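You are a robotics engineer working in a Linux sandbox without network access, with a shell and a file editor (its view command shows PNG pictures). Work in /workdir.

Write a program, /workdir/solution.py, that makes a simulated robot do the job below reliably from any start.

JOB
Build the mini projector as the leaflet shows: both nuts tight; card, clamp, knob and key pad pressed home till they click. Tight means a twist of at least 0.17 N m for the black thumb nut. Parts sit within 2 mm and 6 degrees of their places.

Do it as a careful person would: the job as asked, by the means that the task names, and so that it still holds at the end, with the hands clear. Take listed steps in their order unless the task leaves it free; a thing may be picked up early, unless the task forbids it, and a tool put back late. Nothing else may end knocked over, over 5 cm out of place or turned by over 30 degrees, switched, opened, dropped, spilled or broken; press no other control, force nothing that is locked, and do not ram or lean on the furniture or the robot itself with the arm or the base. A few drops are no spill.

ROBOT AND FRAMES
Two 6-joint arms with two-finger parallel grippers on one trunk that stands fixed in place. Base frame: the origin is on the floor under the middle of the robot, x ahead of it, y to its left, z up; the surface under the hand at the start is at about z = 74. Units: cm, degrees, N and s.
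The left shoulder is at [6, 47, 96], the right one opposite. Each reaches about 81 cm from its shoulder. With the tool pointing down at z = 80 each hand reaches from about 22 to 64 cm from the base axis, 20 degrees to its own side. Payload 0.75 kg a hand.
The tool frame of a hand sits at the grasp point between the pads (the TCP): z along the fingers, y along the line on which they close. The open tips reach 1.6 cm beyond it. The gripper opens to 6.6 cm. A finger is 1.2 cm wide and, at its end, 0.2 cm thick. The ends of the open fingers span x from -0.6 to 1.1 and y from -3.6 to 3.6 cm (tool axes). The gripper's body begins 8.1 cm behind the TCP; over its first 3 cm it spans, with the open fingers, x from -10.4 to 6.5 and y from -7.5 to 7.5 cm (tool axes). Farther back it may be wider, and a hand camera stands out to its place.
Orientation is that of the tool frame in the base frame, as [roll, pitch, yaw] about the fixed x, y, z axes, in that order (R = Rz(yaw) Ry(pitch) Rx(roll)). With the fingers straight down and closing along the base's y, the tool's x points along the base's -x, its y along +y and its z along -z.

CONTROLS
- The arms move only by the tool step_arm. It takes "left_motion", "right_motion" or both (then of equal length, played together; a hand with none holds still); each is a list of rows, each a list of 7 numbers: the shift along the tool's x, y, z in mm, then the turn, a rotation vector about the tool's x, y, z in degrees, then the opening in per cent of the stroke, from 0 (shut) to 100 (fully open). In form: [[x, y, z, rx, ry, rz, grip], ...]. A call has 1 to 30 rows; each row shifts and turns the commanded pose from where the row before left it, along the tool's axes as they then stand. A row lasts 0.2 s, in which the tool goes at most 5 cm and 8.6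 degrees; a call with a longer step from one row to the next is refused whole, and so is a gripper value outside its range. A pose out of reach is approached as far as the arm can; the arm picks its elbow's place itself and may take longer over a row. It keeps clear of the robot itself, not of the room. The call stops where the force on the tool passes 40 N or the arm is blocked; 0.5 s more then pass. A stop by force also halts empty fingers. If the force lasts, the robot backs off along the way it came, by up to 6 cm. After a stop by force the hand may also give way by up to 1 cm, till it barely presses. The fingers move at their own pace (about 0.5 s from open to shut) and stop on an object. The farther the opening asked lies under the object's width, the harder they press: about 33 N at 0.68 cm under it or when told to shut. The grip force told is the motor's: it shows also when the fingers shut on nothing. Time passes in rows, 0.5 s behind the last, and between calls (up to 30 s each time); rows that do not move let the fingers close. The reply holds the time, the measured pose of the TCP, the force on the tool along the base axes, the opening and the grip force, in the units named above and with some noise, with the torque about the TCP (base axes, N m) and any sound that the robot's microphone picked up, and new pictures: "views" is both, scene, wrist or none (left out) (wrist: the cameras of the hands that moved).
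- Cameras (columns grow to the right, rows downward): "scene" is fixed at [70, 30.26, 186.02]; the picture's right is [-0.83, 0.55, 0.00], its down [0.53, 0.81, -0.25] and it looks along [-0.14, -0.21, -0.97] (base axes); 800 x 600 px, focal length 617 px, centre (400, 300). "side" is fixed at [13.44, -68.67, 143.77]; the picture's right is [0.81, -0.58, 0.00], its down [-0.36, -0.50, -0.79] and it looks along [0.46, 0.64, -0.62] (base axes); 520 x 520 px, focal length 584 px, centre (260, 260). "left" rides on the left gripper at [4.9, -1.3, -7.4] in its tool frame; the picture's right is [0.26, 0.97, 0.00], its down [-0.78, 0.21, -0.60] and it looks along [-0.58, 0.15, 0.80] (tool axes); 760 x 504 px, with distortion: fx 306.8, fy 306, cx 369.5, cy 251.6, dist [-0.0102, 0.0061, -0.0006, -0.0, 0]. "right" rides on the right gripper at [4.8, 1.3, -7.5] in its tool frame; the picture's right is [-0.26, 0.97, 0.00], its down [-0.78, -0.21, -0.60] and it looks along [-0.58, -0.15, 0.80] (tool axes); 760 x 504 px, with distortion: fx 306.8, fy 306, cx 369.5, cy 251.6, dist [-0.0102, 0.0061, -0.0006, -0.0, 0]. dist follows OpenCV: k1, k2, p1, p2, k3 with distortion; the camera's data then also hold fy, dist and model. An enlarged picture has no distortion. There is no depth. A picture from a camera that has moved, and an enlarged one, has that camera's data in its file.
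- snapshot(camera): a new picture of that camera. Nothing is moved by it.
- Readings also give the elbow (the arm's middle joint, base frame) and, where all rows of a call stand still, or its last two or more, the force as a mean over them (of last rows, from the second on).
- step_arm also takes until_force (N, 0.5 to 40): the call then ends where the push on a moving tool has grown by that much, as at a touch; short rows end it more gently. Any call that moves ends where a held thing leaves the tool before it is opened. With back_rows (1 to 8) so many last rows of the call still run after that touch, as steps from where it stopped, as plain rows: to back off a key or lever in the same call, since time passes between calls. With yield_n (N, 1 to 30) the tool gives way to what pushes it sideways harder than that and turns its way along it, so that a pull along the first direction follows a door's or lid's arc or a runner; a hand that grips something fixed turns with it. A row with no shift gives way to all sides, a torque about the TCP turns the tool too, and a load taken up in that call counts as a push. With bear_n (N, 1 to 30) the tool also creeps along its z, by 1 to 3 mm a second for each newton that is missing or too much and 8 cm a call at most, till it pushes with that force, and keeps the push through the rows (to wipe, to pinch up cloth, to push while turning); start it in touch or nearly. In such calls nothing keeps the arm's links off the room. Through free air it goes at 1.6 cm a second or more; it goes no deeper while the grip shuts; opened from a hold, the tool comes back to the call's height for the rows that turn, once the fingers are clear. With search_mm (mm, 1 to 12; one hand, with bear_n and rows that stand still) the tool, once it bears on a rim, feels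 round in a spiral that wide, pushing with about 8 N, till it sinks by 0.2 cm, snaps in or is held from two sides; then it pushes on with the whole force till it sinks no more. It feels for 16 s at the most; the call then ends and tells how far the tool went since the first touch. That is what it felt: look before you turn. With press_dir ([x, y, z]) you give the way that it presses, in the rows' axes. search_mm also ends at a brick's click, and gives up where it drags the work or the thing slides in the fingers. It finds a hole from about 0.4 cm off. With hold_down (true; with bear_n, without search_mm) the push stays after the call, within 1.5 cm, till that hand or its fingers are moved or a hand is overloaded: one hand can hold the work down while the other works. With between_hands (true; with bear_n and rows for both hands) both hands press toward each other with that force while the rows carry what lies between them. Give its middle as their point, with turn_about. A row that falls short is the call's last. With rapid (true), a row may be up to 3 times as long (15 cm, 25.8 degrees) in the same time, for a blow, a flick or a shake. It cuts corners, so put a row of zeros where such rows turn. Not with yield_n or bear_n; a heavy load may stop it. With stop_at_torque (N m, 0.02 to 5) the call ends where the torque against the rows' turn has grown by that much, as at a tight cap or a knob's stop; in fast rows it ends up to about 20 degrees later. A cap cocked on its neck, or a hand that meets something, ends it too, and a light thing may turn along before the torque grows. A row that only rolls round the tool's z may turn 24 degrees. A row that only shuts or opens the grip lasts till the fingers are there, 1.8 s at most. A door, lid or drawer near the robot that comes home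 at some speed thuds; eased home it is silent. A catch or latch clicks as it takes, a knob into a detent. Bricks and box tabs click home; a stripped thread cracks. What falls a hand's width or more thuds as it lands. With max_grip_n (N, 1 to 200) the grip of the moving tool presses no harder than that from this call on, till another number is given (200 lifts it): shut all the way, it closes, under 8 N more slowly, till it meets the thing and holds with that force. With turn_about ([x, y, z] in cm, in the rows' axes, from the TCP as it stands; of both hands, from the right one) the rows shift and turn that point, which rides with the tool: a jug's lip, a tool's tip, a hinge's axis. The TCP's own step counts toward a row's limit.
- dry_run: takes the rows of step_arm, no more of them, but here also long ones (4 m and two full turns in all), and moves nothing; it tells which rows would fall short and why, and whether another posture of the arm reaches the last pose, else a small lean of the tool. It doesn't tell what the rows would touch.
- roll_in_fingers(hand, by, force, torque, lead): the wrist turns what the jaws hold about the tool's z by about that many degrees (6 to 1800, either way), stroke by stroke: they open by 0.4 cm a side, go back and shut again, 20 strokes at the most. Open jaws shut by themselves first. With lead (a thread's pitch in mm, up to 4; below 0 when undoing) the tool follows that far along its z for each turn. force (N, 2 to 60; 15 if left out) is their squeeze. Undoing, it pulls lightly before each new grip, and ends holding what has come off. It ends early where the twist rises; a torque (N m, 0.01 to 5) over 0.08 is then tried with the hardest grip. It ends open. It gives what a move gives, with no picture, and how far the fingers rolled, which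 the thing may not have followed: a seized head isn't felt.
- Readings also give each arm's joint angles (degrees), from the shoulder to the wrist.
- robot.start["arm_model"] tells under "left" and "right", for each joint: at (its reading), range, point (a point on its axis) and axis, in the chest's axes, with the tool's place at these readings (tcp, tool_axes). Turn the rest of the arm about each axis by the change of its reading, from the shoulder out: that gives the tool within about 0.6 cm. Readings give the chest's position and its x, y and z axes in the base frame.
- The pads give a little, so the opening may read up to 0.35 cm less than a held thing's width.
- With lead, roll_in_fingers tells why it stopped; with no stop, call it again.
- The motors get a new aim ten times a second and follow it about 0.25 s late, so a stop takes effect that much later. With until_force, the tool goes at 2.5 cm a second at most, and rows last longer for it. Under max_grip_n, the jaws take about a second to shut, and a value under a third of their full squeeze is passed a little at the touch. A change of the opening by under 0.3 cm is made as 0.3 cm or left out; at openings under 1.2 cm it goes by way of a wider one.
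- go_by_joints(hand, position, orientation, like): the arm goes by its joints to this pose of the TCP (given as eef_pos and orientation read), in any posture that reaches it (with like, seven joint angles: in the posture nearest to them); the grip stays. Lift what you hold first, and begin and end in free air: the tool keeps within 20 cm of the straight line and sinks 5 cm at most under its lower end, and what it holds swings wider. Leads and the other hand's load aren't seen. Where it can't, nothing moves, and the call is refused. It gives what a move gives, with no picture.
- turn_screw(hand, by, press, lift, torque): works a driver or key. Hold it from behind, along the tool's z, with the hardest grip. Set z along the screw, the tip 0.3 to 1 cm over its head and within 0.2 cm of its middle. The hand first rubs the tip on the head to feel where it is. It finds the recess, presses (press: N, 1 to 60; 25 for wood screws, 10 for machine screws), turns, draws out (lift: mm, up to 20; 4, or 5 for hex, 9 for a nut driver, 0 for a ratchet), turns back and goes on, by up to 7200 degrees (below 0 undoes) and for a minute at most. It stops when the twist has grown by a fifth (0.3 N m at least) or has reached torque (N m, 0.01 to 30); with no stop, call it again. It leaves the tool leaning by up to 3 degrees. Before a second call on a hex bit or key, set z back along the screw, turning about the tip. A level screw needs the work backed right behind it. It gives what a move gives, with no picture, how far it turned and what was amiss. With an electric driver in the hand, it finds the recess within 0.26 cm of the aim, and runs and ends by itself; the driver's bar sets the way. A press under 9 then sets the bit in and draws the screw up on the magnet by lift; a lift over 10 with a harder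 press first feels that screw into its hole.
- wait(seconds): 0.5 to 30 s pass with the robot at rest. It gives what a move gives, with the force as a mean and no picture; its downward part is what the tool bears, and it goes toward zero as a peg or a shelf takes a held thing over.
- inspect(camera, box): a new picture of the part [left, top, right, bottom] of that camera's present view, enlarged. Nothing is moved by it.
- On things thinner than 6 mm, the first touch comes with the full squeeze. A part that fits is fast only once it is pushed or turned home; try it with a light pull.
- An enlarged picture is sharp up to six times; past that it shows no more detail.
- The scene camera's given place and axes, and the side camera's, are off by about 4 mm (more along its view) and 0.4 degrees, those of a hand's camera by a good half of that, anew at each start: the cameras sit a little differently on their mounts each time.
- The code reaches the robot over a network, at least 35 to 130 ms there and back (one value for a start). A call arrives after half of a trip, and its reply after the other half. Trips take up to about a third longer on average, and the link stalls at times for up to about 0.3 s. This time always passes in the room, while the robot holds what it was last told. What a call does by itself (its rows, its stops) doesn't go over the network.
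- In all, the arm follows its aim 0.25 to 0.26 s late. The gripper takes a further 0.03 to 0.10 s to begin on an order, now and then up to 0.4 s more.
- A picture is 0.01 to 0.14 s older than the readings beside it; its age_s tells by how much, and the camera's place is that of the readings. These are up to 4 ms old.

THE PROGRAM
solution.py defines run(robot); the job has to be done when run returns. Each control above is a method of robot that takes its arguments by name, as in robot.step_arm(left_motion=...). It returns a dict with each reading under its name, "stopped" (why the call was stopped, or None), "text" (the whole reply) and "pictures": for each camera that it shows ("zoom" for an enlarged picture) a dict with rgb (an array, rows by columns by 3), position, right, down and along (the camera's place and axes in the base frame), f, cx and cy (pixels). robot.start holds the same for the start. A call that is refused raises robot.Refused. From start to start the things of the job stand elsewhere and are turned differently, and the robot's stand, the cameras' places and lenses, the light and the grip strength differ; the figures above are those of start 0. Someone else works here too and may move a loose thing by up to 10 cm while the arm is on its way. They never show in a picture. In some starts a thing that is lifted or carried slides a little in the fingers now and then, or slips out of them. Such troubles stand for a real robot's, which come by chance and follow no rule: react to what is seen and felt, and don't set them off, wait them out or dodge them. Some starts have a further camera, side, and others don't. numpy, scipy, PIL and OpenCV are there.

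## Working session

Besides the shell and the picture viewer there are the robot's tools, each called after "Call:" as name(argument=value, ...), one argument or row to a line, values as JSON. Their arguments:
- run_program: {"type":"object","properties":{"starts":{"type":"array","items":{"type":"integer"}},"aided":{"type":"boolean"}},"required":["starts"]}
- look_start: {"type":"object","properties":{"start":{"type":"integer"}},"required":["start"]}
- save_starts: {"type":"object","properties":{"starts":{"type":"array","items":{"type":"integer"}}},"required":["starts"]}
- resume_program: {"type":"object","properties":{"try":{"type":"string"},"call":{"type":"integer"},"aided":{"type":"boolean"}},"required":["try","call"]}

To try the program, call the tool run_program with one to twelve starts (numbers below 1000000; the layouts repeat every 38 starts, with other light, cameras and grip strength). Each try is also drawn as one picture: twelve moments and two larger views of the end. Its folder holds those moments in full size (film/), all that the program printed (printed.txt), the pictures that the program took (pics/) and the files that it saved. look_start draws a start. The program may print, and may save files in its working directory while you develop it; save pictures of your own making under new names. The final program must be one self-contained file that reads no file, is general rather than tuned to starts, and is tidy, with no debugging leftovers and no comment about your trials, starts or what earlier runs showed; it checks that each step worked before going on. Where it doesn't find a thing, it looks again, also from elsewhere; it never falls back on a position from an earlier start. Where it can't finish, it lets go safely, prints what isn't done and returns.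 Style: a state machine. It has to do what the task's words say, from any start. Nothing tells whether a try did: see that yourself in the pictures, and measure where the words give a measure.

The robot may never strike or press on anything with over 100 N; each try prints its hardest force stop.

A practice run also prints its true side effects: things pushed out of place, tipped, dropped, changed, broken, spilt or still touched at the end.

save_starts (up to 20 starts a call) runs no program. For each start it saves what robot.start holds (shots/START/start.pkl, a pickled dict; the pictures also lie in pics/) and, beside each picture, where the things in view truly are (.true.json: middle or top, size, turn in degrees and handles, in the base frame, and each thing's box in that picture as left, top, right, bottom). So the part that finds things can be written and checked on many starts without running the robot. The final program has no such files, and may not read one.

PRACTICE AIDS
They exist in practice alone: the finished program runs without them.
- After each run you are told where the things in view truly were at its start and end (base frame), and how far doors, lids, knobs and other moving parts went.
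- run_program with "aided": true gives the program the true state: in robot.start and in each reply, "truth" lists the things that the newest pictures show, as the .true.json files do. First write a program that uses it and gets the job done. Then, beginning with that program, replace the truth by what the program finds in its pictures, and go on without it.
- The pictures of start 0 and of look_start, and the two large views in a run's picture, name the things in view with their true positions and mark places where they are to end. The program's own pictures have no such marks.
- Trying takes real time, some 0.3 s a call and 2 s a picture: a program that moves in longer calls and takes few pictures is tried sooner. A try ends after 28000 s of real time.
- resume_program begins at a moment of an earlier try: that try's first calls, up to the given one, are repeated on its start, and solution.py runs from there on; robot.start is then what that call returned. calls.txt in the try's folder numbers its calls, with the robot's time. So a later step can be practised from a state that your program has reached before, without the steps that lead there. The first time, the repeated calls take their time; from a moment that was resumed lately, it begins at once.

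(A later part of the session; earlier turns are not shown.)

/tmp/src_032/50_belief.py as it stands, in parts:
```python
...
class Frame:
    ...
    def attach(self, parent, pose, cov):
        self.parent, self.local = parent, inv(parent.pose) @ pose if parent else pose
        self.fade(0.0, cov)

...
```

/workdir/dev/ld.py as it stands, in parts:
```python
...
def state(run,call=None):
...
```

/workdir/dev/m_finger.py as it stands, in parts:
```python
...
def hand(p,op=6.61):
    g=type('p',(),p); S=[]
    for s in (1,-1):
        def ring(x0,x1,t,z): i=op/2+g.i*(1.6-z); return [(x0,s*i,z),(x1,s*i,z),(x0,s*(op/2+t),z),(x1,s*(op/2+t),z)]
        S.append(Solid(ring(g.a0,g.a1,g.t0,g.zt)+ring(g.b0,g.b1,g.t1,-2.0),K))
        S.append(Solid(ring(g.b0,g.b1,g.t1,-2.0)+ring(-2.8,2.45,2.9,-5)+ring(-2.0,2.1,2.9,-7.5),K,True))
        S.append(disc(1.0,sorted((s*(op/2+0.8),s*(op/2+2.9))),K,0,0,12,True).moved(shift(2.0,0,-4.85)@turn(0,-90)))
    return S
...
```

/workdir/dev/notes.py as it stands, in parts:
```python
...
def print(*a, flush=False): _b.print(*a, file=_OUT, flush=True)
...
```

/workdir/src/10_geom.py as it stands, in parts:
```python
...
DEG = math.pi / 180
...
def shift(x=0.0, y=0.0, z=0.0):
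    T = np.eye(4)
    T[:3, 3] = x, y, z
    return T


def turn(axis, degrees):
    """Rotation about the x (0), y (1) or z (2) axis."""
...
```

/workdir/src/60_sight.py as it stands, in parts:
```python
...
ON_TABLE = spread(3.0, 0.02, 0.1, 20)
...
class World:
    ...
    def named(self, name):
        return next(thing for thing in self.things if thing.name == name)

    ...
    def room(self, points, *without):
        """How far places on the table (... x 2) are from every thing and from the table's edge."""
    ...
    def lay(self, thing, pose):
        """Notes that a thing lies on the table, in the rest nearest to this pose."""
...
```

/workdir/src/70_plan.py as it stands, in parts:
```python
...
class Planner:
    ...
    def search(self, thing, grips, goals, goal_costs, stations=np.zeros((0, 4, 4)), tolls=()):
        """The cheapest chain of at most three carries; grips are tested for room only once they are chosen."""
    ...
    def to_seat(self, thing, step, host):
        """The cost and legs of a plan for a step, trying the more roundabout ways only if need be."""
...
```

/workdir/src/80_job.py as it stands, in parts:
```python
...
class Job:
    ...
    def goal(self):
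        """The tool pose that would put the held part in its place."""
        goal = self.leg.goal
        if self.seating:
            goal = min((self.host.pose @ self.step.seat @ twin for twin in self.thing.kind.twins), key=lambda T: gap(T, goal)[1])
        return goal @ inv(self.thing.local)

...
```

```bash
cd /workdir; cat src/55_arm.py; cat build.sh; cat dev/rep.py; cat dev/ed.py
```

```text
# ---------------------------------------------------------------- arms

RUN_IN = 1.2


class Trouble(Exception):
    """A step did not work out; the state machine looks again and retries."""


def pose_of(reply, hand):
    T = shift(*reply[hand + "_eef_pos"])
    T[:3, :3] = Rotation.from_euler("xyz", reply[hand + "_orientation"], degrees=True).as_matrix()
    return T


def line(A, B, step=2.5):
    """Poses from A (left out) to B, slowing toward the end."""
    distance, angle = gap(A, B)
    count = math.ceil(1.5 * max(distance / step, angle / 6.0, 0.1))
    return [blend(A, B, 1 - (1 - (i + 1) / count) ** 1.5) for i in range(count)]


class Arm:
    """Moves the true tool pose, making up for the joints' offsets, sag and friction."""

    SAG = np.array([0.0, -0.115, -0.14, -0.8, -0.8, 0.0])
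    FRICTION = np.array([0.25, 0.7, 0.4, 0.12, 0.15, 0.3])
    STICKY = np.array([0.2, 0.2, 0.2, 0.06, 0.06, 0.3])
    RUN_UP = np.array([0.35, 0.4, 0.35, 0.25, 0.25, 0.6])
    STIFFNESS = np.array([2.0, 4.3, 2.1, 0.43, 1.0, 0.3])
    WRIST = np.array([0, 0, 0, 1, 1, 1])
    FLEX = spread(0.025, 0.025, 0.1, 0.06)

    def __init__(self, robot, belief, hand):
        self.robot, self.hand = robot, hand
        self.joints = Joints(belief, hand)
        self.tool = Frame(belief, self.joints, np.eye(4), self.FLEX)
        self.aim, self.grip, self.heard = None, FULL_OPENING, ""
        self.way, self.bias, self.slant, self.height, self.up = np.ones(6), np.zeros(3), np.zeros(6), 0.0, UP
        self.calibrated = self.parked = False
        self.adrift = True
        self.take(robot.start)
        self.mount = inv(pose_of(robot.start, hand)) @ camera_pose(robot.start["pictures"][hand])
        self.camera = Frame(belief, self.tool, self.mount, spread(0.2, 0.25, 0.15, 0.15))

    @property
    def pose(self):
        return self.tool.pose

    @property
    def roll(self):
        return MIRROR[self.hand] * self.joints.read[5]

    def shoulder_torque(self, weight):
        """What the shoulder has to bear (N m) with this weight (N) in the hand."""
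        return gravity_torques(self.hand, self.joints.read)[1] - weight * jacobian(self.hand, self.joints.read)[2, 1] / 100

    def hand_items(self):
        return [(jaws(round(self.opening, 1)), self.pose), (PALM, self.pose)]

    def link_items(self):
        frames = link_frames(self.hand, self.joints.read)
        return [(UPPER_LINK, frames[1]), (FORE_LINK, frames[2])]

    def take(self, reply):
        self.reply, self.opening = reply, reply[self.hand + "_opening"]
        self.force = np.array(reply.get(self.hand + "_mean force", reply[self.hand + "_contact_force"]))
        self.twist = -pose_of(reply, self.hand)[:3, 2] @ reply[self.hand + "_wrist_torque"]
        self.heard += reply["text"]
        read = inverse(self.hand, pose_of(reply, self.hand))
        told = np.delete(reply[self.hand + "_joint angles"], 2)
        self.follow(read if np.abs(read - told).max() < 3 else told)
        if reply["stopped"]:
            sag = self.SAG * gravity_torques(self.hand, self.joints.read)
            self.aim = forward(self.hand, self.joints.read + sag - np.clip(sag, -self.FRICTION, self.FRICTION))
            self.bias, self.adrift = np.zeros(3), True
        return reply

    def follow(self, read):
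        before = self.joints.pose
        self.joints.take(read)
        distance, angle = gap(before, self.joints.pose)
        keep = math.exp(-distance / 25 - angle / 60)
        self.tool.fade(keep, self.FLEX)
        self.tool.local = from_twist(keep * to_twist(self.tool.local))

    def angles(self, pose):
        """The joint readings at which the tool truly has this pose."""
        q = inverse(self.hand, pose @ inv(self.tool.local))
        if np.isnan(q).any():
            raise Trouble("a pose is out of reach")
        return q - self.joints.offsets - Joints.BENDING * gravity_torques(self.hand, q)

    def aim_for(self, q):
        """The pose to command so that the joints, turning the way they do, come to rest at these readings."""
        return shift(*self.bias) @ forward(self.hand, q + self.SAG * gravity_torques(self.hand, q) + self.FRICTION * self.way)

    def row(self, step):
        self.aim = self.aim @ from_twist(step)
        return [*step[:3] * 10, *step[3:] / DEG, min(100.0, 100 * self.grip / FULL_OPENING)]

    def rows_to(self, aims):
        rows = []
        for target in aims:
            distance, angle = gap(self.aim, target)
            for left in range(math.ceil(max(distance / 4.8, angle / 8.3, 0.5)), 0, -1):
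                rows.append(self.row(to_twist(inv(self.aim) @ target) / left))
        return rows

    def roll_rows(self, degrees, pace):
        count = math.ceil(abs(degrees) / pace)
        return [self.row(np.r_[0, 0, 0, 0, 0, degrees / count * DEG]) for _ in range(count)]

    def play(self, rows, **options):
        """Runs rows; returns why they were stopped, if they were."""
        self.parked = False
        for first in range(0, len(rows), 30):
            motion = {self.hand + "_motion": np.array(rows[first:first + 30]).tolist()}
            if self.take(self.robot.step_arm(**motion, **options))["stopped"]:
                break
        return self.reply["stopped"]

    def send(self, aims, **options):
        if self.play(self.rows_to(aims), **options):
            raise Trouble("the %s arm %s" % (self.hand, self.reply["stopped"]))

    def jump(self, pose):
        """Goes by the joints through free air. That makes the commanded pose known again, as it is not after a stop."""
        q, self.bias = self.angles(pose), np.zeros(3)
        aim = self.aim_for(q)
        angles = Rotation.from_matrix(aim[:3, :3]).as_euler("xyz", degrees=True)
        reply = self.robot.go_by_joints(hand=self.hand, position=aim[:3, 3].tolist(), orientation=angles.tolist(),
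                                        like=np.insert(q, 2, 0).tolist())
        self.aim, self.adrift = aim, False
        self.take(reply)

    def aims_along(self, path):
        """Commands for a path of joint readings. A joint that would have to turn back only a little stays."""
        expected, aims = self.joints.read, []
        for q in path:
            moves = ((q - expected) * self.way > 0) | (np.abs(q - expected) > self.STICKY)
            self.way = np.where(moves, np.sign(q - expected), self.way)
            expected = np.where(moves, q, expected)
            aims.append(self.aim_for(expected))
        return aims

    def glide(self, poses, **options):
        """Follows true tool poses."""
        self.send(self.aims_along([self.angles(pose) for pose in poses]), **options)

    def leaning(self, pose, force):
        """The command that keeps the tool at a pose while it bears straight down with this force."""
        q = self.angles(pose)
        torques = -force * jacobian(self.hand, q)[2] / 100
        self.way = np.where(np.abs(torques) > 0.3 * self.STIFFNESS * self.FRICTION, np.sign(torques), self.way)
        return self.aim_for(q + torques / self.STIFFNESS)

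    def slanted(self, gate, height):
        return self.angles(raised(gate, height, self.up)) - np.clip(height / RUN_IN, 0, 1.4) * self.slant

    def line_up(self, gate, path, scale=1.0, up=UP):
        """Follows a path to above a gate pose and starts down toward it. Each joint gets a run-up, so that it
        keeps turning one way from here on and its friction stays the same."""
        self.up, natural = up, self.angles(gate) - self.angles(raised(gate, RUN_IN, up))
        way = np.where(np.abs(natural) > 0.06, np.sign(natural), self.way)
        self.slant, self.height = scale * way * np.maximum(self.RUN_UP - np.abs(natural), 0), 1.5 * RUN_IN
        aims = self.aims_along([self.angles(pose) - 1.4 * self.slant for pose in path + [raised(gate, self.height, up)]])
        self.way = way
        self.creep(gate, RUN_IN, 0.8, aims)

    def creep(self, gate, height, gain=0.0, lead=(), **options):
        """Sinks to this height over the gate, and learns with this gain how far the tool falls short of its aim."""
        heights = np.linspace(self.height, height, 1 + max(2, math.ceil(abs(self.height - height) / 0.35)))[1:]
        self.height = height
        self.send([*lead] + [self.aim_for(self.slanted(gate, h)) for h in heights], **options)
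        error = forward(self.hand, self.slanted(gate, height))[:3, 3] - forward(self.hand, self.joints.read)[:3, 3]
        note("servo", self, error)
        if np.linalg.norm(error) < (1.2 if lead else 0.7):
            self.bias = np.clip(self.bias + gain * error, -0.9, 0.9)

    def settle(self, pose):
        """Makes up for most of what the tool misses a pose by, but for no more than a few millimetres."""
        error = self.angles(pose) - self.joints.read
        error *= min(0.8, 0.4 / max(1e-6, np.linalg.norm(self.miss(pose))))
        way = np.where(np.abs(error) > self.STICKY, np.sign(error), self.way)
        change = np.where(error * way > 0, error, 0) + self.FRICTION * (way - self.way)
        self.way = way
        self.send([forward(self.hand, inverse(self.hand, self.aim) + change)] * 2)
        note("servo", self, self.miss(pose))

    def rock(self, pose, force, size):
        """Bears down at a pose while the wrist circles the tips by up to size (cm) and twists them to and fro."""
        q = inverse(self.hand, self.leaning(pose, force)) - self.FRICTION * self.way * self.WRIST
        self.way, aims = self.way * (1 - self.WRIST), []
        for k, share in enumerate(np.r_[np.linspace(0.25, 1, 7), np.ones(6), 0.7, 0.4, 0]):
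            swing = np.array([0, 0, 0, math.cos(k), math.sin(k), math.sin(1.4 * k)])
            reach = self.FRICTION + size / DEG / np.array([1, 1, 1, HAND_LENGTH * max(0.5, math.sin(q[4] * DEG)), HAND_LENGTH, 5.5])
            aims.append(forward(self.hand, q + share * swing * reach))
        self.send(aims)

    def miss(self, pose, point=(0, 0, TIP)):
        """How far a point that rides on the tool is from where this tool pose would put it."""
        return apply(pose, point) - apply(self.pose, point)

    def set_grip(self, opening, **options):
        self.grip = min(max(opening, 0.0), FULL_OPENING)
        self.send([self.aim] * 2, **options)
#!/bin/bash
# build.sh            -> final solution (note(...) lines stripped)
# build.sh dev [code] -> with dev notes (and an extra line of code): DEV_TROUBLES, DEV_SAVE, DEV_VIEWS, DEV_RESUME, DEV_ONLY, DEV_UNTIL, DEV_HOOK
cd /workdir
if [ "$1" = dev ]; then cat src/[1-9]*.py dev/notes.py dev/hooks.py > solution.py; echo "$2" >> solution.py
else cat src/[1-9]*.py | grep -v '^\s*note(' > solution.py; fi
python -c "import ast;ast.parse(open('solution.py').read())" && wc -l solution.py
import sys,re,glob
def brief(path):
    out=[];cur=''
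    for l in open(path):
        l=l.rstrip(); s=l.strip()
        if s.startswith('plan'):
            p=s.split(); name=' '.join(p[1:p.index('left' if 'left' in p and ('right' not in p or p.index('left')<p.index('right')) else 'right')])
            tag=name[:6]+('*' if ' + ' in s else '')
            if not out or out[-1]!='\t'+tag: out.append('\t'+tag)
        elif s.startswith('DOWN'): out.append('R' if 'RIM' in s else 'in')
        elif s.startswith('ROCK'): out.append('k%s:%s'%(s[4],s.split()[4]))
        elif s.startswith('stroke'):
            p=s.split()
            if out and out[-1].startswith('n='): out.pop()
            out.append('n=%d/%s'%(float(p[1]),p[3]))
        elif s.startswith('SEATED') and 'OFF' in s: out.append('(%s)'%s[7:])
        elif s.startswith('press 0'): out.append('p%s%s'%(s.split()[3],'C' if 'CLICK' in s else ''))
        elif s.startswith('PUSH_HOME'): out.append('PUSH')
        elif s.startswith('VERIFY #'): p=s.split(); i=p.index('snug'); out.append('v%s/%s'%(p[i+1][1:],p[i+3][1:]))
        elif s.startswith('TEXT') and ('stopped' in s and 'torque grew' not in s or 'heard' in s and 'snap' not in s): out.append('{%s}'%re.sub(r'TEXT |stopped in row \d+ |; the commanded.*','',s)[:70])
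        elif s.startswith('TEXT') and 'snap' in s: out.append('snap')
        elif s.startswith(('SURVEY','SWEEP','LET_GO','HUNT','EXAMINE')): out.append(s.split()[0])
        elif not l.startswith(' ') and not re.match(r'[A-Z_]+ t=',l): out.append('<<%s>>'%s[:110])
    return ' '.join(out).replace('\t','| ')
for d in sorted(glob.glob('/workdir/runs/%s_start*'%sys.argv[1]),key=lambda d:int(d.split('start')[-1])):
    if len(sys.argv)>2 and d.split('start')[-1] not in sys.argv[2:]: continue
    print(d.split('/')[-1],brief(d+'/log.txt'),'\n')
def sub(path, old, new, count=1):
    path='/workdir/src/'+[f for f in __import__('os').listdir('/workdir/src') if f.startswith(str(path))][0] if isinstance(path,int) else path
    s=open(path).read()
    assert old in s, (path, old[:70])
    open(path,'w').write(s.replace(old,new,count))
def between(path, start, end, new):
    path='/workdir/src/'+[f for f in __import__('os').listdir('/workdir/src') if f.startswith(str(path))][0] if isinstance(path,int) else path
    s=open(path).read()
    a=s.index(start); b=s.index(end,a+1) if end else len(s)
    open(path,'w').write(s[:a]+new+s[b:])
```

```bash
cd /workdir/dev; export OMP_NUM_THREADS=1 OPENBLAS_NUM_THREADS=1; cat t_plan.py; cat hooks.py; (time python t_plan.py "range(0,38,2)" > /tmp/p0.txt 2>&1 &  python t_plan.py "range(1,38,2)" > /tmp/p1.txt 2>&1; wait) 2>&1 | tail -3; cat /tmp/p0.txt /tmp/p1.txt | cut -c1-200
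```

```text
from t_survey import *
RN={v:k for k,v in NAMES.items()}
def truth_world(s):
    st=pickle.load(open(f'/workdir/shots/{s}/start.pkl','rb')); r=types.SimpleNamespace(start=st); w=World(r); v=View(st['pictures']['scene'],w.cameras['scene'])
    w.table=cv2.convexHull(table_outline(v).astype(np.float32))[:,0]
    for x in w.things: x.found=False; x.attach(None,np.eye(4),ON_TABLE)
    for t in things(s):
        x=next(x for x in w.missing() if x.name==NAMES[t['name']]); rest=x.kind.rests[1 if t['tilt']>45 else 0]
        P=turn(2,t['yaw'])@rest; P[2,3]+=t['foot_top_z'][0]-74; P=shift(*(np.array(t['centre'])-apply(P,x.shape.centre))[:2])@P; x.attach(None,P,ON_TABLE); x.found=True
    for h,c,T in (('rack','mirror',shift(2,0,-.6)),('stand','card',shift(z=-.5))):
        x=w.named(h); x.attach(None,w.named(c).pose@T,ON_TABLE); x.found=True
        for y in w.things:
            if y.name in [n for n,_ in x.kind.sites]: y.attach(x,y.pose,IN_HOLDER)
    f=f'/workdir/data/rest{s}.pkl'
    import os
    if not os.path.exists(f):
        w.view=lambda eye,c=None,r=0:View(st['pictures'][eye],w.cameras[eye]); w.discover('scene')
        pickle.dump([(i,t.pose) for i,t in enumerate(w.things) if t.known and (t.name in('leaflet','cradle','keypad','knob') or t is w.things[-1])],open(f,'wb'))
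    for i,P in pickle.load(open(f,'rb')):
        if w.things[i].name=='leaflet' or (w.things[i].name!='nut' and P[0,3]<55): w.things[i].attach(None,P,ON_TABLE); w.things[i].found=True
    if not w.things[-1].known: w.things[-1].attach(None,shift(40,-42,74),ON_TABLE); w.things[-1].found=True
    return w
def fmt(legs): return '+'.join('%s%.0f%s'%(l.hand[0],math.acos(min(1,-(l.goal@l.grip.pose)[2,2]))/DEG,'~' if l.grip.span>l.grip.width else '') for l in legs)
def dry(s,verbose=False):
    w=truth_world(s); j=Job.__new__(Job); j.world=w; j.planner=Planner(w); j.arms=w.arms; j.chassis=w.named('chassis'); j.bench=None; j.steps=list(LEAFLET_STEPS); j.thing=j.step=None; j.fumbles=0
    t0=time.time(); LOG.clear(); out=[str(s)]; n=0
    for x in w.missing():
        j.steps=[st for st in j.steps if st.name!=x.name] if x.name!='nut' else j.steps
    nsteps=len(j.steps); lib.LEAFLET_STEPS_=j.steps
    costs=[]; P=j.planner
    for name in ('to_seat','aside','to_table'):
        def wrap_(f):
            def g(*a):
                r=f(*a); costs.append(r[0]); return r
            return g
        setattr(P,name,wrap_(getattr(P,name)))
    prep=True
    while j.steps and n<70:
        legs=[]
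        if prep:
            keep=j.steps; j.steps=list(LEAFLET_STEPS); legs=j.prepare(); j.steps=keep; prep=bool(legs)
            if not prep: out.append('bench(%.0f,%.0f,%.0f) %.0f'%(*j.chassis.pose[:2,3],heading(j.chassis.pose),P.bench_costs(j.chassis.pose[None])[0]))
        if not legs: costs.clear(); legs=j.next_step()
        x=j.thing; n+=1; c=min(costs) if j.step else costs[-1]
        if verbose or c>11: out.append('%s%s(%.0f,%.0f) %.0f %s'%('' if j.step else '>',x.name,*x.centre[:2],c,fmt(legs)))
        if legs and not (j.step and legs[0].final): w.lay(x,legs[0].goal); x.moves+=1; continue
        x.attach(j.host,j.host.pose@j.step.seat,IN_HOLDER); x.seated=True
        if j.steps.pop(0).name=='cover': w.close_up(j.chassis)
    print(' | '.join(out),'| legs',n,'%.0fs'%(time.time()-t0),[t.name for t in w.missing()],flush=True)
LB=[]
def _n(*a):
    LOG.append(a[:2]+a[3:])
    if a[0]=='bench': LB.append(a[2])
lib.note=_n
if __name__=='__main__':
    for s in eval(sys.argv[1]): dry(s,len(sys.argv)>2)
real	1m25.977s
user	1m18.997s
sys	0m5.298s
0 | bench(32,8,-90) 3 | legs 22 4s ['keypad']
2 | bench(34,10,-90) 3 | legs 22 4s ['keypad', 'knob']
4 | bench(34,4,-135) 3 | legs 22 5s ['knob']
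6 | bench(38,4,-90) 4 | legs 25 5s ['keypad']
8 | bench(36,2,-105) 5 | legs 24 4s []
10 | bench(34,2,0) 4 | legs 24 11s []
12 | bench(36,-0,180) 7 | nut(56,-13) 13 r12~ | nut(32,-36) 16 r0+l12+l0 | legs 25 7s []
14 | bench(36,4,-120) 5 | legs 24 4s []
16 | bench(34,-2,-75) 4 | legs 20 3s ['keypad', 'knob']
18 | bench(42,6,30) 7 | legs 21 3s ['knob']
20 | bench(34,4,-90) 4 | legs 24 4s []
22 | bench(34,-2,-60) 2 | legs 20 2s ['knob']
24 | bench(38,4,-90) 6 | legs 24 2s []
26 | bench(40,8,-120) 7 | legs 24 4s []
28 | bench(34,4,60) 5 | legs 23 6s ['knob']
30 | bench(36,2,0) 4 | legs 24 8s []
32 | bench(36,6,-165) 2 | legs 22 3s []
34 | bench(34,4,-90) 3 | legs 24 3s []
36 | bench(36,2,-75) 4 | legs 21 3s ['keypad', 'knob']
1 | bench(32,19,-86) 6 | legs 25 6s []
3 | bench(36,4,-120) 2 | legs 21 5s ['cradle', 'keypad', 'knob']
5 | bench(34,2,0) 2 | legs 22 7s []
7 | bench(38,2,-90) 3 | legs 21 3s ['cradle', 'keypad']
9 | bench(38,8,-150) 5 | legs 26 5s []
11 | bench(38,6,-165) 6 | legs 25 5s []
13 | bench(38,-0,-90) 6 | board(66,9) 11 l38~ | lens(68,-9) 15 r37~ | legs 26 4s []
15 | bench(34,2,-90) 4 | legs 21 3s []
17 | bench(34,-8,-90) 6 | legs 26 3s ['cradle']
19 | bench(36,4,-105) 3 | legs 24 4s []
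21 | bench(34,4,-120) 4 | legs 24 3s []
23 | bench(32,6,-90) 3 | clamp(20,-13) 14 r38+l52+l0 | legs 22 3s ['knob']
25 | bench(42,14,-120) 4 | cover(69,-23) 17 r30~ | legs 25 4s ['knob']
27 | bench(30,-0,-90) 4 | legs 21 3s ['cradle']
29 | bench(36,2,-90) 3 | legs 24 2s []
31 | bench(34,4,-120) 2 | legs 21 5s ['cradle', 'keypad', 'knob']
33 | bench(34,4,-90) 1 | legs 21 4s ['cradle', 'keypad', 'knob']
35 | bench(38,4,180) 7 | legs 26 5s []
37 | bench(32,8,-105) 3 | legs 20 2s ['knob']
```

```bash
cd /workdir/dev; export OMP_NUM_THREADS=1 OPENBLAS_NUM_THREADS=1; cat ld.py; ls /workdir/runs | grep 032; cat > t_right.py <<'E'
from ld import *
import time
def fmt(legs): return '+'.join('%s%.0f%s'%(l.hand[0],math.acos(min(1,-(l.goal@l.grip.pose)[2,2]))/DEG,'~' if l.grip.span>l.grip.width else '') for l in legs)
import glob,re
run=sys.argv[1]
calls=sorted(int(re.search(r's(\d+)\.pkl',f).group(1)) for f in glob.glob('/workdir/runs/%s/s*.pkl'%run))
done=set()
for c in calls:
    j=state(run,c)
    if not j.steps or j.holding or j.turned is not None: continue
    st=j.steps[0]
    if st.name in done or st.name in ('cover','white plate','blue plate') or (len(sys.argv)>2 and st.name not in sys.argv[2:]): continue
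    t=[t for t in j.world.things if t.name==st.name and not t.seated][0]
    done.add(st.name); out=[]
    spots=np.array([(x,y) for x in range(28,52,2) for y in range(-26,30,2)],float); spot=spots[np.argmax(np.minimum(j.world.room(spots,t),7)-np.linalg.norm(spots-(38,0),axis=1)/50)]
    for k,rest in enumerate(t.kind.rests):
        t.attach(None,shift(*spot)@turn(2,37)@rest,ON_TABLE); t.moves=0; t0=time.time(); seq=[]
        for n in range(7):
            cost,legs=j.planner.to_seat(t,st,j.world.named(st.host))
            seq.append('%.0f:%s'%(cost,fmt(legs)))
            if not legs or legs[0].final or (len(legs)>1 and legs[-1].final): break
            j.world.lay(t,legs[0].goal); t.moves+=1
        out.append('r%d %s (%.0fs)'%(k,' > '.join(seq),time.time()-t0))
    print(st.name,spot,' | '.join(out))
E
python t_right.py 032_start22
```

```text
# load a saved job state: job=state('031_start18', call=None)
import sys,glob,re,types,os,numpy as np
src=''.join(open(f).read() for f in sorted(glob.glob('/workdir/src/[1-9]*.py')))+open('/workdir/dev/notes.py').read().replace("_OUT = open('log.txt', 'w')","_OUT = __import__('sys').stdout")
import __main__
exec(compile(src,'solution','exec'),__main__.__dict__)
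G=__main__.__dict__
def state(run,call=None):
    fs=sorted(glob.glob('/workdir/runs/%s/s*.pkl'%run),key=lambda f:int(re.findall(r's(\d+)\.pkl',f)[0]))
    f=[x for x in fs if call is None or int(re.findall(r's(\d+)\.pkl',x)[0])<=call][-1]
    proxy=G['_Proxy'](types.SimpleNamespace(start={},Refused=KeyError))
    job,proxy.start,c=G['_load'](f,proxy); G['_J'][0]=job; print('state',c)
    job.world.__dict__.setdefault('phantoms',[])
    for v in proxy.start['pictures'].values(): v['rgb']=np.zeros(v['shape'],np.uint8)
    return job
032_start13
032_start15
032_start16
032_start18
032_start19
032_start21
032_start22
032_start23
032_start24
032_start26
032_start27
032_start28
state 20
board [38. 16.] r0 0:l0 (0s) | r1 15:l0~ > 15:l0~ > 15:l0~ > 15:l0~ > 15:l0~ > inf: (13s) | r2 8:l12+l45+l0 (0s) | r3 12:l12~ > 12:l12~ > 12:l12~ > 12:l12~ > 12:l12~ > inf: (9s) | r4 12:l12~ > 12:l12~ > 12:l12~ > 12:l12~ > 12:l12~ > 16:l37+r38+r12 (12s) | r5 15:l0~ > 15:l0~ > 15:l0~ > 15:l0~ > 15:l0~ > inf: (4s)
state 27
state 45
state 69
speaker [38. 16.] r0 0:l0 (0s) | r1 7:l0+l45 (0s) | r2 8:l0+l38+l0 (0s) | r3 12:l0~ > 12:l0~ > 12:l0~ > 12:l0~ > 12:l0~ > 14:l53+l53+l12 (2s)
state 92
card [38. 16.] r0 0:l0 (0s) | r1 12:l0~ > 12:l0~ > 12:l0~ > 12:l0~ > 12:l0~ > inf: (1s) | r2 9:l0+l45+l0 (0s) | r3 12:l0~ > 12:l0~ > 12:l0~ > 12:l0~ > 12:l0~ > inf: (2s)
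state 116
funnel [38. 16.] r0 0:l0 (0s) | r1 9:l52+l0 (0s) | r2 9:l0+l38 (0s) | r3 12:l0~ > 12:l0~ > 12:l0~ > 12:l0~ > 12:l0~ > inf: (1s) | r4 8:l0+l45+l0 (0s) | r5 12:l0~ > 12:l0~ > 12:l0~ > 12:l0~ > 12:l0~ > 11:l45+l45+l0 (2s)
state 124
state 134
state 157
lamp [38. 16.] r0 0:l0 (0s) | r1 9:l0+l45+l0 (0s) | r2 8:l0+l38 (0s) | r3 6:l0+l38 (0s) | r4 8:l0+l45+l0 (0s) | r5 12:l0~ > 12:l0~ > 12:l0~ > 12:l0~ > 12:l0~ > 11:l52+l45+l0 (2s)
state 179
orange plate [38. 16.] r0 0:l12 (0s) | r1 9:l0+l37 (0s) | r2 12:l0~ > 12:l0~ > 12:l0~ > 12:l0~ > 12:l0~ > inf: (1s) | r3 14:l0~ > 14:l0~ > 14:l0~ > 14:l0~ > 14:l0~ > 12:l52+l37 (2s)
state 204
state 228
state 251
state 274
fan [38. 16.] r0 1:l0 (0s) | r1 11:l0+l45+l0 (0s) | r2 9:l0+l45+l0 (0s) | r3 12:l0~ > 12:l0~ > 12:l0~ > 12:l0~ > 12:l0~ > 15:l52+l45+l0 (2s)
state 283
state 306
mirror [38. 16.] r0 3:l12 (0s) | r1 11:l0+l45+r0 (1s) | r2 15:l0~ > 15:l0~ > 15:l0~ > 15:l0~ > 15:l0~ > inf: (1s) | r3 13:l0~ > 13:l0~ > 13:l0~ > 13:l0~ > 13:l0~ > 14:l52+l45+r0 (2s)
state 331
lens [50.  0.] r0 2:r12 (0s) | r1 7:r38 (2s) | r2 10:l53+l12 (4s) | r3 3:r12 (0s)
state 356
clamp [50.  0.] r0 2:l25 (0s) | r1 11:r25+r52+r0 (1s) | r2 12:r25+r45+r0 (1s) | r3 14:r25~ > 13:r0~ > 13:r0~ > 13:r0~ > 13:r0~ > 15:r37+r52 (5s)
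state 373
state 397
state 424
nut [50.  0.] r0 3:r25+r0 (0s) | r1 15:l25~ > 12:l0~ > 12:l0~ > 12:l0~ > 12:l0~ > inf: (11s) | r2 14:r25~ > 12:r0~ > 12:r0~ > 12:r0~ > 12:r0~ > inf: (9s)
state 442
state 521
state 603
keypad [48. -4.] r0 1:r12 (0s) | r1 13:r25~ > 7:r52+r12 (1s) | r2 9:r12+r38 (0s) | r3 13:r12~ > 12:r0~ > 12:r0~ > 12:r0~ > 12:r0~ > 12:r52+r52+r12 (2s)
state 627
knob [48. -4.] r0 1:r12 (0s) | r1 11:r15+r37 (1s) | r2 13:r12~ > 12:r0~ > 12:r0~ > 12:r0~ > 12:r0~ > 11:r52+r37 (6s)
state 650
```

```bash
cd /workdir/runs; for d in 02[4-9]_start* 03*_start*; do [ -f $d/log.txt ] && awk -v d=$d '/^[A-Z_]+ t=/{st=$1} /plan /{pl=$2" "$3} /left the tool/ && /TEXT/ && st!="RELEASE" {print d, st, pl, substr($0,1,90)} /thud/ && /TEXT/ {print d, st, pl, "THUD", $2} /has left the fingers/ {print d, st, pl, $0}' $d/log.txt; done | cut -c1-170
```

```text
028_start0 SCREW nut right    TEXT c526 stopped in row 3 (right hand): the held thing left the tool; the commanded po
030_start0 CARRY cover right    TEXT c483 stopped in row 8 (right hand): the held thing left the tool; the commanded po
030_start3 SCREW nut right    TEXT c498 stopped in row 6 (right hand): the held thing left the tool; the commanded po
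031_start1 CARRY knob left    TEXT c792 heard: thud | stopped in row 12 (left hand): the held thing left the tool; th
031_start1 CARRY knob left THUD c792
031_start10 LIFT chassis left    TEXT c84 stopped in row 8 (left hand): the held thing left the tool; the commanded pose
031_start11 RELEASE clamp right THUD c401
031_start11 RELEASE clamp right THUD c402
031_start14 CARRY nut right    TEXT c572 stopped in row 4 (right hand): the held thing left the tool; the commanded po
031_start14 SWEEP knob left    TEXT c876 heard: thud | stopped in row 7 (left hand): the held thing left the tool; the
031_start14 SWEEP knob left THUD c876
031_start20 SURVEY knob left    TEXT c731 stopped in row 12 (left hand): the held thing left the tool; the commanded po
031_start5 CARRY card left    TEXT c125 heard: thud | stopped in row 15 (left hand): the held thing left the tool; th
031_start5 CARRY card left THUD c125
031_start5 SCREW nut right    TEXT c647 stopped in row 6 (right hand): the held thing left the tool; the commanded po
031_start6 SWEEP knob left    TEXT c805 stopped in row 29 (left hand): the held thing left the tool; the commanded po
032_start23 SCREW nut left    TEXT c534 stopped in row 28 (left hand): the held thing left the tool; the commanded po
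032_start24 CARRY nut right    TEXT c586 heard: thud | stopped in row 5 (right hand): the held thing left the tool; th
032_start24 CARRY nut right THUD c586
```

```bash
cd /workdir; cat src/20_shape.py src/45_match.py; grep -n "^def \|^class \|^[A-Z_]* *=" src/10_geom.py src/50_belief.py | cut -c1-150
```

```text
# ---------------------------------------------------------------- solid models

class Solid:
    """A convex body of one colour. A ghost hides what is behind it but offers no edges."""

    def __init__(self, points, colour, ghost=False):
        self.points = np.asarray(points, float)
        self.colour = np.asarray(colour, float)
        self.ghost = ghost

    def moved(self, T):
        return Solid(apply(T, self.points), self.colour, self.ghost)


def box(x, y, z, colour, ghost=False):
    """A box from its extents: each a (low, high) pair or a half width."""
    spans = [s if np.ndim(s) else (-s, s) for s in (x, y, z)]
    return Solid(list(itertools.product(*spans)), colour, ghost)


def lathe(profile, colour, x=0.0, y=0.0, sides=20, ghost=False):
    """An upright round body from (radius, height) pairs."""
    angles = (np.arange(sides) + 0.5) * 2 * math.pi / sides
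    grow = 2 / (1 + math.cos(math.pi / sides))
    return Solid([(x + r * grow * math.cos(a), y + r * grow * math.sin(a), z) for r, z in profile for a in angles],
                 colour, ghost)


def disc(radius, z, colour, x=0.0, y=0.0, sides=20, ghost=False):
    return lathe([(radius, z[0]), (radius, z[1])], colour, x, y, sides, ghost)


def wall(inner, thick, span, z, lead, colour):
    """A wall facing -x at x = inner, with its upper inner edge bevelled by lead = (width, depth)."""
    outline = [(inner, z[0]), (inner + thick, z[0]), (inner + thick, z[1]), (inner + lead[0], z[1]),
               (inner, z[1] - lead[1])]
    return Solid([(x, y, h) for x, h in outline for y in span], colour)


def pocket(T, half_x, half_y, thick, z, lead, colour):
    """Four bevelled walls round a rectangular seat."""
    ends = wall(half_y, thick, (-half_x - thick, half_x + thick), z, lead, colour)
    sides = wall(half_x, thick, (-half_y, half_y), z, lead, colour)
    return [(ends if angle % 180 else sides).moved(T @ turn(2, angle)) for angle in (0, 90, 180, 270)]


def hull_faces(points):
    """Face planes of a convex hull, and its edges as (vertex, vertex, face, face)."""
    hull = ConvexHull(points)
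    _, first, face_of = np.unique(np.round(hull.equations * 2e3), axis=0, return_index=True, return_inverse=True)
    face_of = face_of.ravel()
    edges = []
    for k, (corners, others) in enumerate(zip(hull.simplices, hull.neighbors)):
        for j, other in enumerate(others):
            if other > k and face_of[other] != face_of[k]:
                edges.append((corners[j - 1], corners[j - 2], face_of[k], face_of[other]))
    return hull.equations[first], np.array(edges)


class Shape:
    """Convex solids joined into one rigid model, with points sampled along its edges."""

    def __init__(self, solids, spacing=0.12):
        self.solids = solids
        planes, colours, edges, wire, self.face_start, self.vertex_start = [], [], [], [], [0], [0]
        for solid in solids:
            faces, links = hull_faces(solid.points)
            wire += [np.linspace(a, b, 2 + int(np.linalg.norm(b - a) / (4 * spacing))) for a, b in solid.points[links[:, :2]]]
            if not solid.ghost:
                edges.append(links + np.repeat([self.vertex_start[-1], self.face_start[-1]], 2))
            planes.append(faces)
            colours.append(np.tile(solid.colour, (len(faces), 1)))
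            self.face_start.append(self.face_start[-1] + len(faces))
            self.vertex_start.append(self.vertex_start[-1] + len(solid.points))
        self.planes, self.colours = np.vstack(planes), np.vstack(colours)
        self.vertices = np.vstack([s.points for s in solids])
        self.wire = np.unique(np.vstack(wire).round(2), axis=0)
        self.low, self.high = self.vertices.min(0), self.vertices.max(0)
        self.centre = (self.low + self.high) / 2
        self.radius = float(np.linalg.norm(self.vertices - self.centre, axis=1).max())
        edges = np.vstack(edges) if edges else np.zeros((0, 4), int)
        lengths = np.linalg.norm(self.vertices[edges[:, 1]] - self.vertices[edges[:, 0]], axis=1)
        counts = np.round(lengths / spacing).astype(int)
        self.links = np.repeat(edges, counts, axis=0)
        self.along = np.concatenate([(np.arange(n) + 0.5) / n for n in counts] + [[]])[:, None]
        a, b = self.vertices[self.links[:, 0]], self.vertices[self.links[:, 1]]
        self.samples, self.tangents = a + self.along * (b - a), unit(b - a)
        self.normals = self.planes[self.links[:, 2:], :3]
        self.smooth = (self.normals[:, 0] * self.normals[:, 1]).sum(1) > 0.88

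    def distance(self, points, far):
        """The least distance of these points from the shape, below zero inside it, and far at the most."""
        points = points[((points > self.low - far) & (points < self.high + far)).all(1)]
        if not len(points):
            return far
        return min(far, float(np.maximum.reduceat(self.planes[:, :3] @ points.T + self.planes[:, 3:], self.face_start[:-1]).min()))


def clearance(shape, pose, items, far=1.0):
    """How close a posed shape comes to the (shape, pose) items."""
    centre = apply(pose, shape.centre)
    for other, place in items:
        if np.linalg.norm(apply(place, other.centre) - centre) < shape.radius + other.radius + far:
            T = inv(place) @ pose
            far = min(far, other.distance(apply(T, shape.wire), max(far, 0)), shape.distance(apply(inv(T), other.wire), max(far, 0)))
    return far


# ---------------------------------------------------------------- telling things from the cloth and from each other

def squash(departure):
    """Colour departures pressed into the unit ball, with shade counting for little."""
    departure = departure * np.array([0.22, 1, 1], np.float32)
    return departure / np.sqrt((departure ** 2).sum(-1, keepdims=True) + 0.09)


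def silhouette(view, items, margin=0):
    mask = np.zeros(view.rgb.shape[:2], np.uint8)
    for shape, pose in items:
        local = apply(inv(view.pose) @ pose, shape.vertices)
        uv = np.clip(view.pixels(local), -2e4, 2e4).astype(np.int32)
        for a, b in zip(shape.vertex_start, shape.vertex_start[1:]):
            if local[a:b, 2].min() > 0.3:
                cv2.fillConvexPoly(mask, cv2.convexHull(uv[a:b]), 1)
    return cv2.dilate(mask, np.ones((2 * margin + 1,) * 2, np.uint8)) > 0


def table_outline(view):
    """The corners, in the base frame, of as much of the table as the view shows."""
    cloth = (np.linalg.norm(view.departure[..., 1:], axis=2) < 0.16).astype(np.uint8)
    cloth = cv2.morphologyEx(cloth, cv2.MORPH_OPEN, np.ones((7, 7), np.uint8))
    _, labels, stats, _ = cv2.connectedComponentsWithStats(cloth)
    wide = 1 + np.flatnonzero(stats[1:, 4] >= 0.15 * stats[1:, 4].max(initial=1))
    rows, columns = np.nonzero(np.isin(labels, wide)[::2, ::2])
    points = view.on_plane(2.0 * np.c_[columns, rows], TABLE)[:, :2]
    return points[np.abs(points - (50, 0)).max(1) < 80]


def pixel_grid(low, high):
    return np.stack(np.meshgrid(np.arange(low[0], high[0]), np.arange(low[1], high[1])), -1).astype(float)


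class Matcher:
    """Slides drawings of posed shapes over the free part of a view."""

    def __init__(self, view, free):
        self.view, self.pad = view, int(view.size.max() // 3)
        self.seen = squash(view.departure) * free[..., None]
        signal = np.dstack([2 * self.seen, -1.0 * free]).astype(np.float32)
        self.signal = np.pad(signal, ((self.pad,) * 2, (self.pad,) * 2, (0, 0)))

    def slide(self, parts, pose, reach):
        """The best pose within reach (pixels) and how much of the picture the parts explain there."""
        view, items = self.view, [(shape, pose @ T) for shape, T in parts]
        corners = np.vstack([view.project(apply(T, shape.vertices)) for shape, T in items])
        low = np.maximum(np.floor(corners.min(0)).astype(int), reach - self.pad)
        high = np.minimum(np.ceil(corners.max(0)).astype(int) + 1, view.size + self.pad - reach)
        if (high <= low).any():
            return 0.0, pose
        grid = pixel_grid(low, high)
        drawing = squash(tone(cast(view, items, grid.reshape(-1, 2))[3]) - tone(CLOTH)).reshape(grid.shape[:2] + (3,))
        drawing = np.dstack([drawing, (drawing ** 2).sum(2)]).astype(np.float32)
        (left, top), (right, bottom) = low + self.pad - reach, high + self.pad + reach
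        _, gain, _, step = cv2.minMaxLoc(cv2.matchTemplate(self.signal[top:bottom, left:right], drawing, cv2.TM_CCORR))
        centre = apply(pose, parts[0][0].centre)
        return gain, shift(*view.on_plane(view.project(centre) + step - reach, centre[2]) - centre) @ pose


def likeness(view, shape, pose, others):
    """How well the picture's colours agree with the shape's, from 0 to 1."""
    corners = view.project(apply(pose, shape.vertices))
    uv = np.random.default_rng(0).uniform(corners.min(0), corners.max(0), (900, 2))
    uv = uv[view.inside(uv)]
    owner, _, _, colour = cast(view, [(shape, pose)] + others, uv)
    columns, rows = np.round(uv[owner == 0]).astype(int).T
    if len(rows) < 10:
        return 0.0
    error = squash(view.departure[rows, columns]) - squash(tone(colour[owner == 0]) - tone(CLOTH))
    return float(np.exp(-(error ** 2).sum(1) / 0.25).mean())
src/10_geom.py:11:TABLE = 74.0
src/10_geom.py:12:HANDS = ("left", "right")
src/10_geom.py:13:UP = np.array([0.0, 0.0, 1.0])
src/10_geom.py:14:DEG = math.pi / 180
src/10_geom.py:19:def shift(x=0.0, y=0.0, z=0.0):
src/10_geom.py:25:def turn(axis, degrees):
src/10_geom.py:35:def inv(T):
src/10_geom.py:42:def apply(T, points):
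src/10_geom.py:46:def from_twist(v):
src/10_geom.py:54:def to_twist(T):
src/10_geom.py:58:def adjoint(T):
src/10_geom.py:65:def blend(A, B, t):
src/10_geom.py:69:def gap(A, B):
src/10_geom.py:75:def unit(v):
src/10_geom.py:80:def wrap(degrees):
src/10_geom.py:84:def heading(T, axis=0):
src/10_geom.py:88:def raised(T, height, way=UP):
src/10_geom.py:92:def drawn_in(hand, T, distance):
src/10_geom.py:97:def tool_down(x, y, z, yaw=0.0, lean=0.0):
src/10_geom.py:104:MIRROR = {"left": -1.0, "right": 1.0}
src/10_geom.py:105:SHOULDER = {"left": np.array([6.0, 47.0, 96.0]), "right": np.array([6.0, -47.0, 96.0])}
src/10_geom.py:107:UPPER_ARM = math.hypot(ELBOW_AHEAD, ELBOW_UP)
src/10_geom.py:108:JOINT_LOW = np.array([-120.0, -98.0, 25.0, -100.0, 14.0, -168.0])
src/10_geom.py:109:JOINT_HIGH = np.array([120.0, 69.3, 172.0, 100.0, 120.0, 168.0])
src/10_geom.py:110:LINK_MASSES = ((1, 1.3, (2, 0, 15)), (2, 1.1, (15, 0, 0)), (4, 0.4, (2, 0, 0)), (5, 0.7, (8, 0, 1.5)))
src/10_geom.py:113:def link_frames(hand, q):
src/10_geom.py:125:def forward(hand, q):
src/10_geom.py:129:def jacobian(hand, q):
src/10_geom.py:138:def inverse(hand, T):
src/10_geom.py:156:def strain(hand, T):
src/10_geom.py:166:def gravity_torques(hand, q):
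src/50_belief.py:5:class Belief:
src/50_belief.py:25:class Frame:
src/50_belief.py:63:class Joints(Frame):
```

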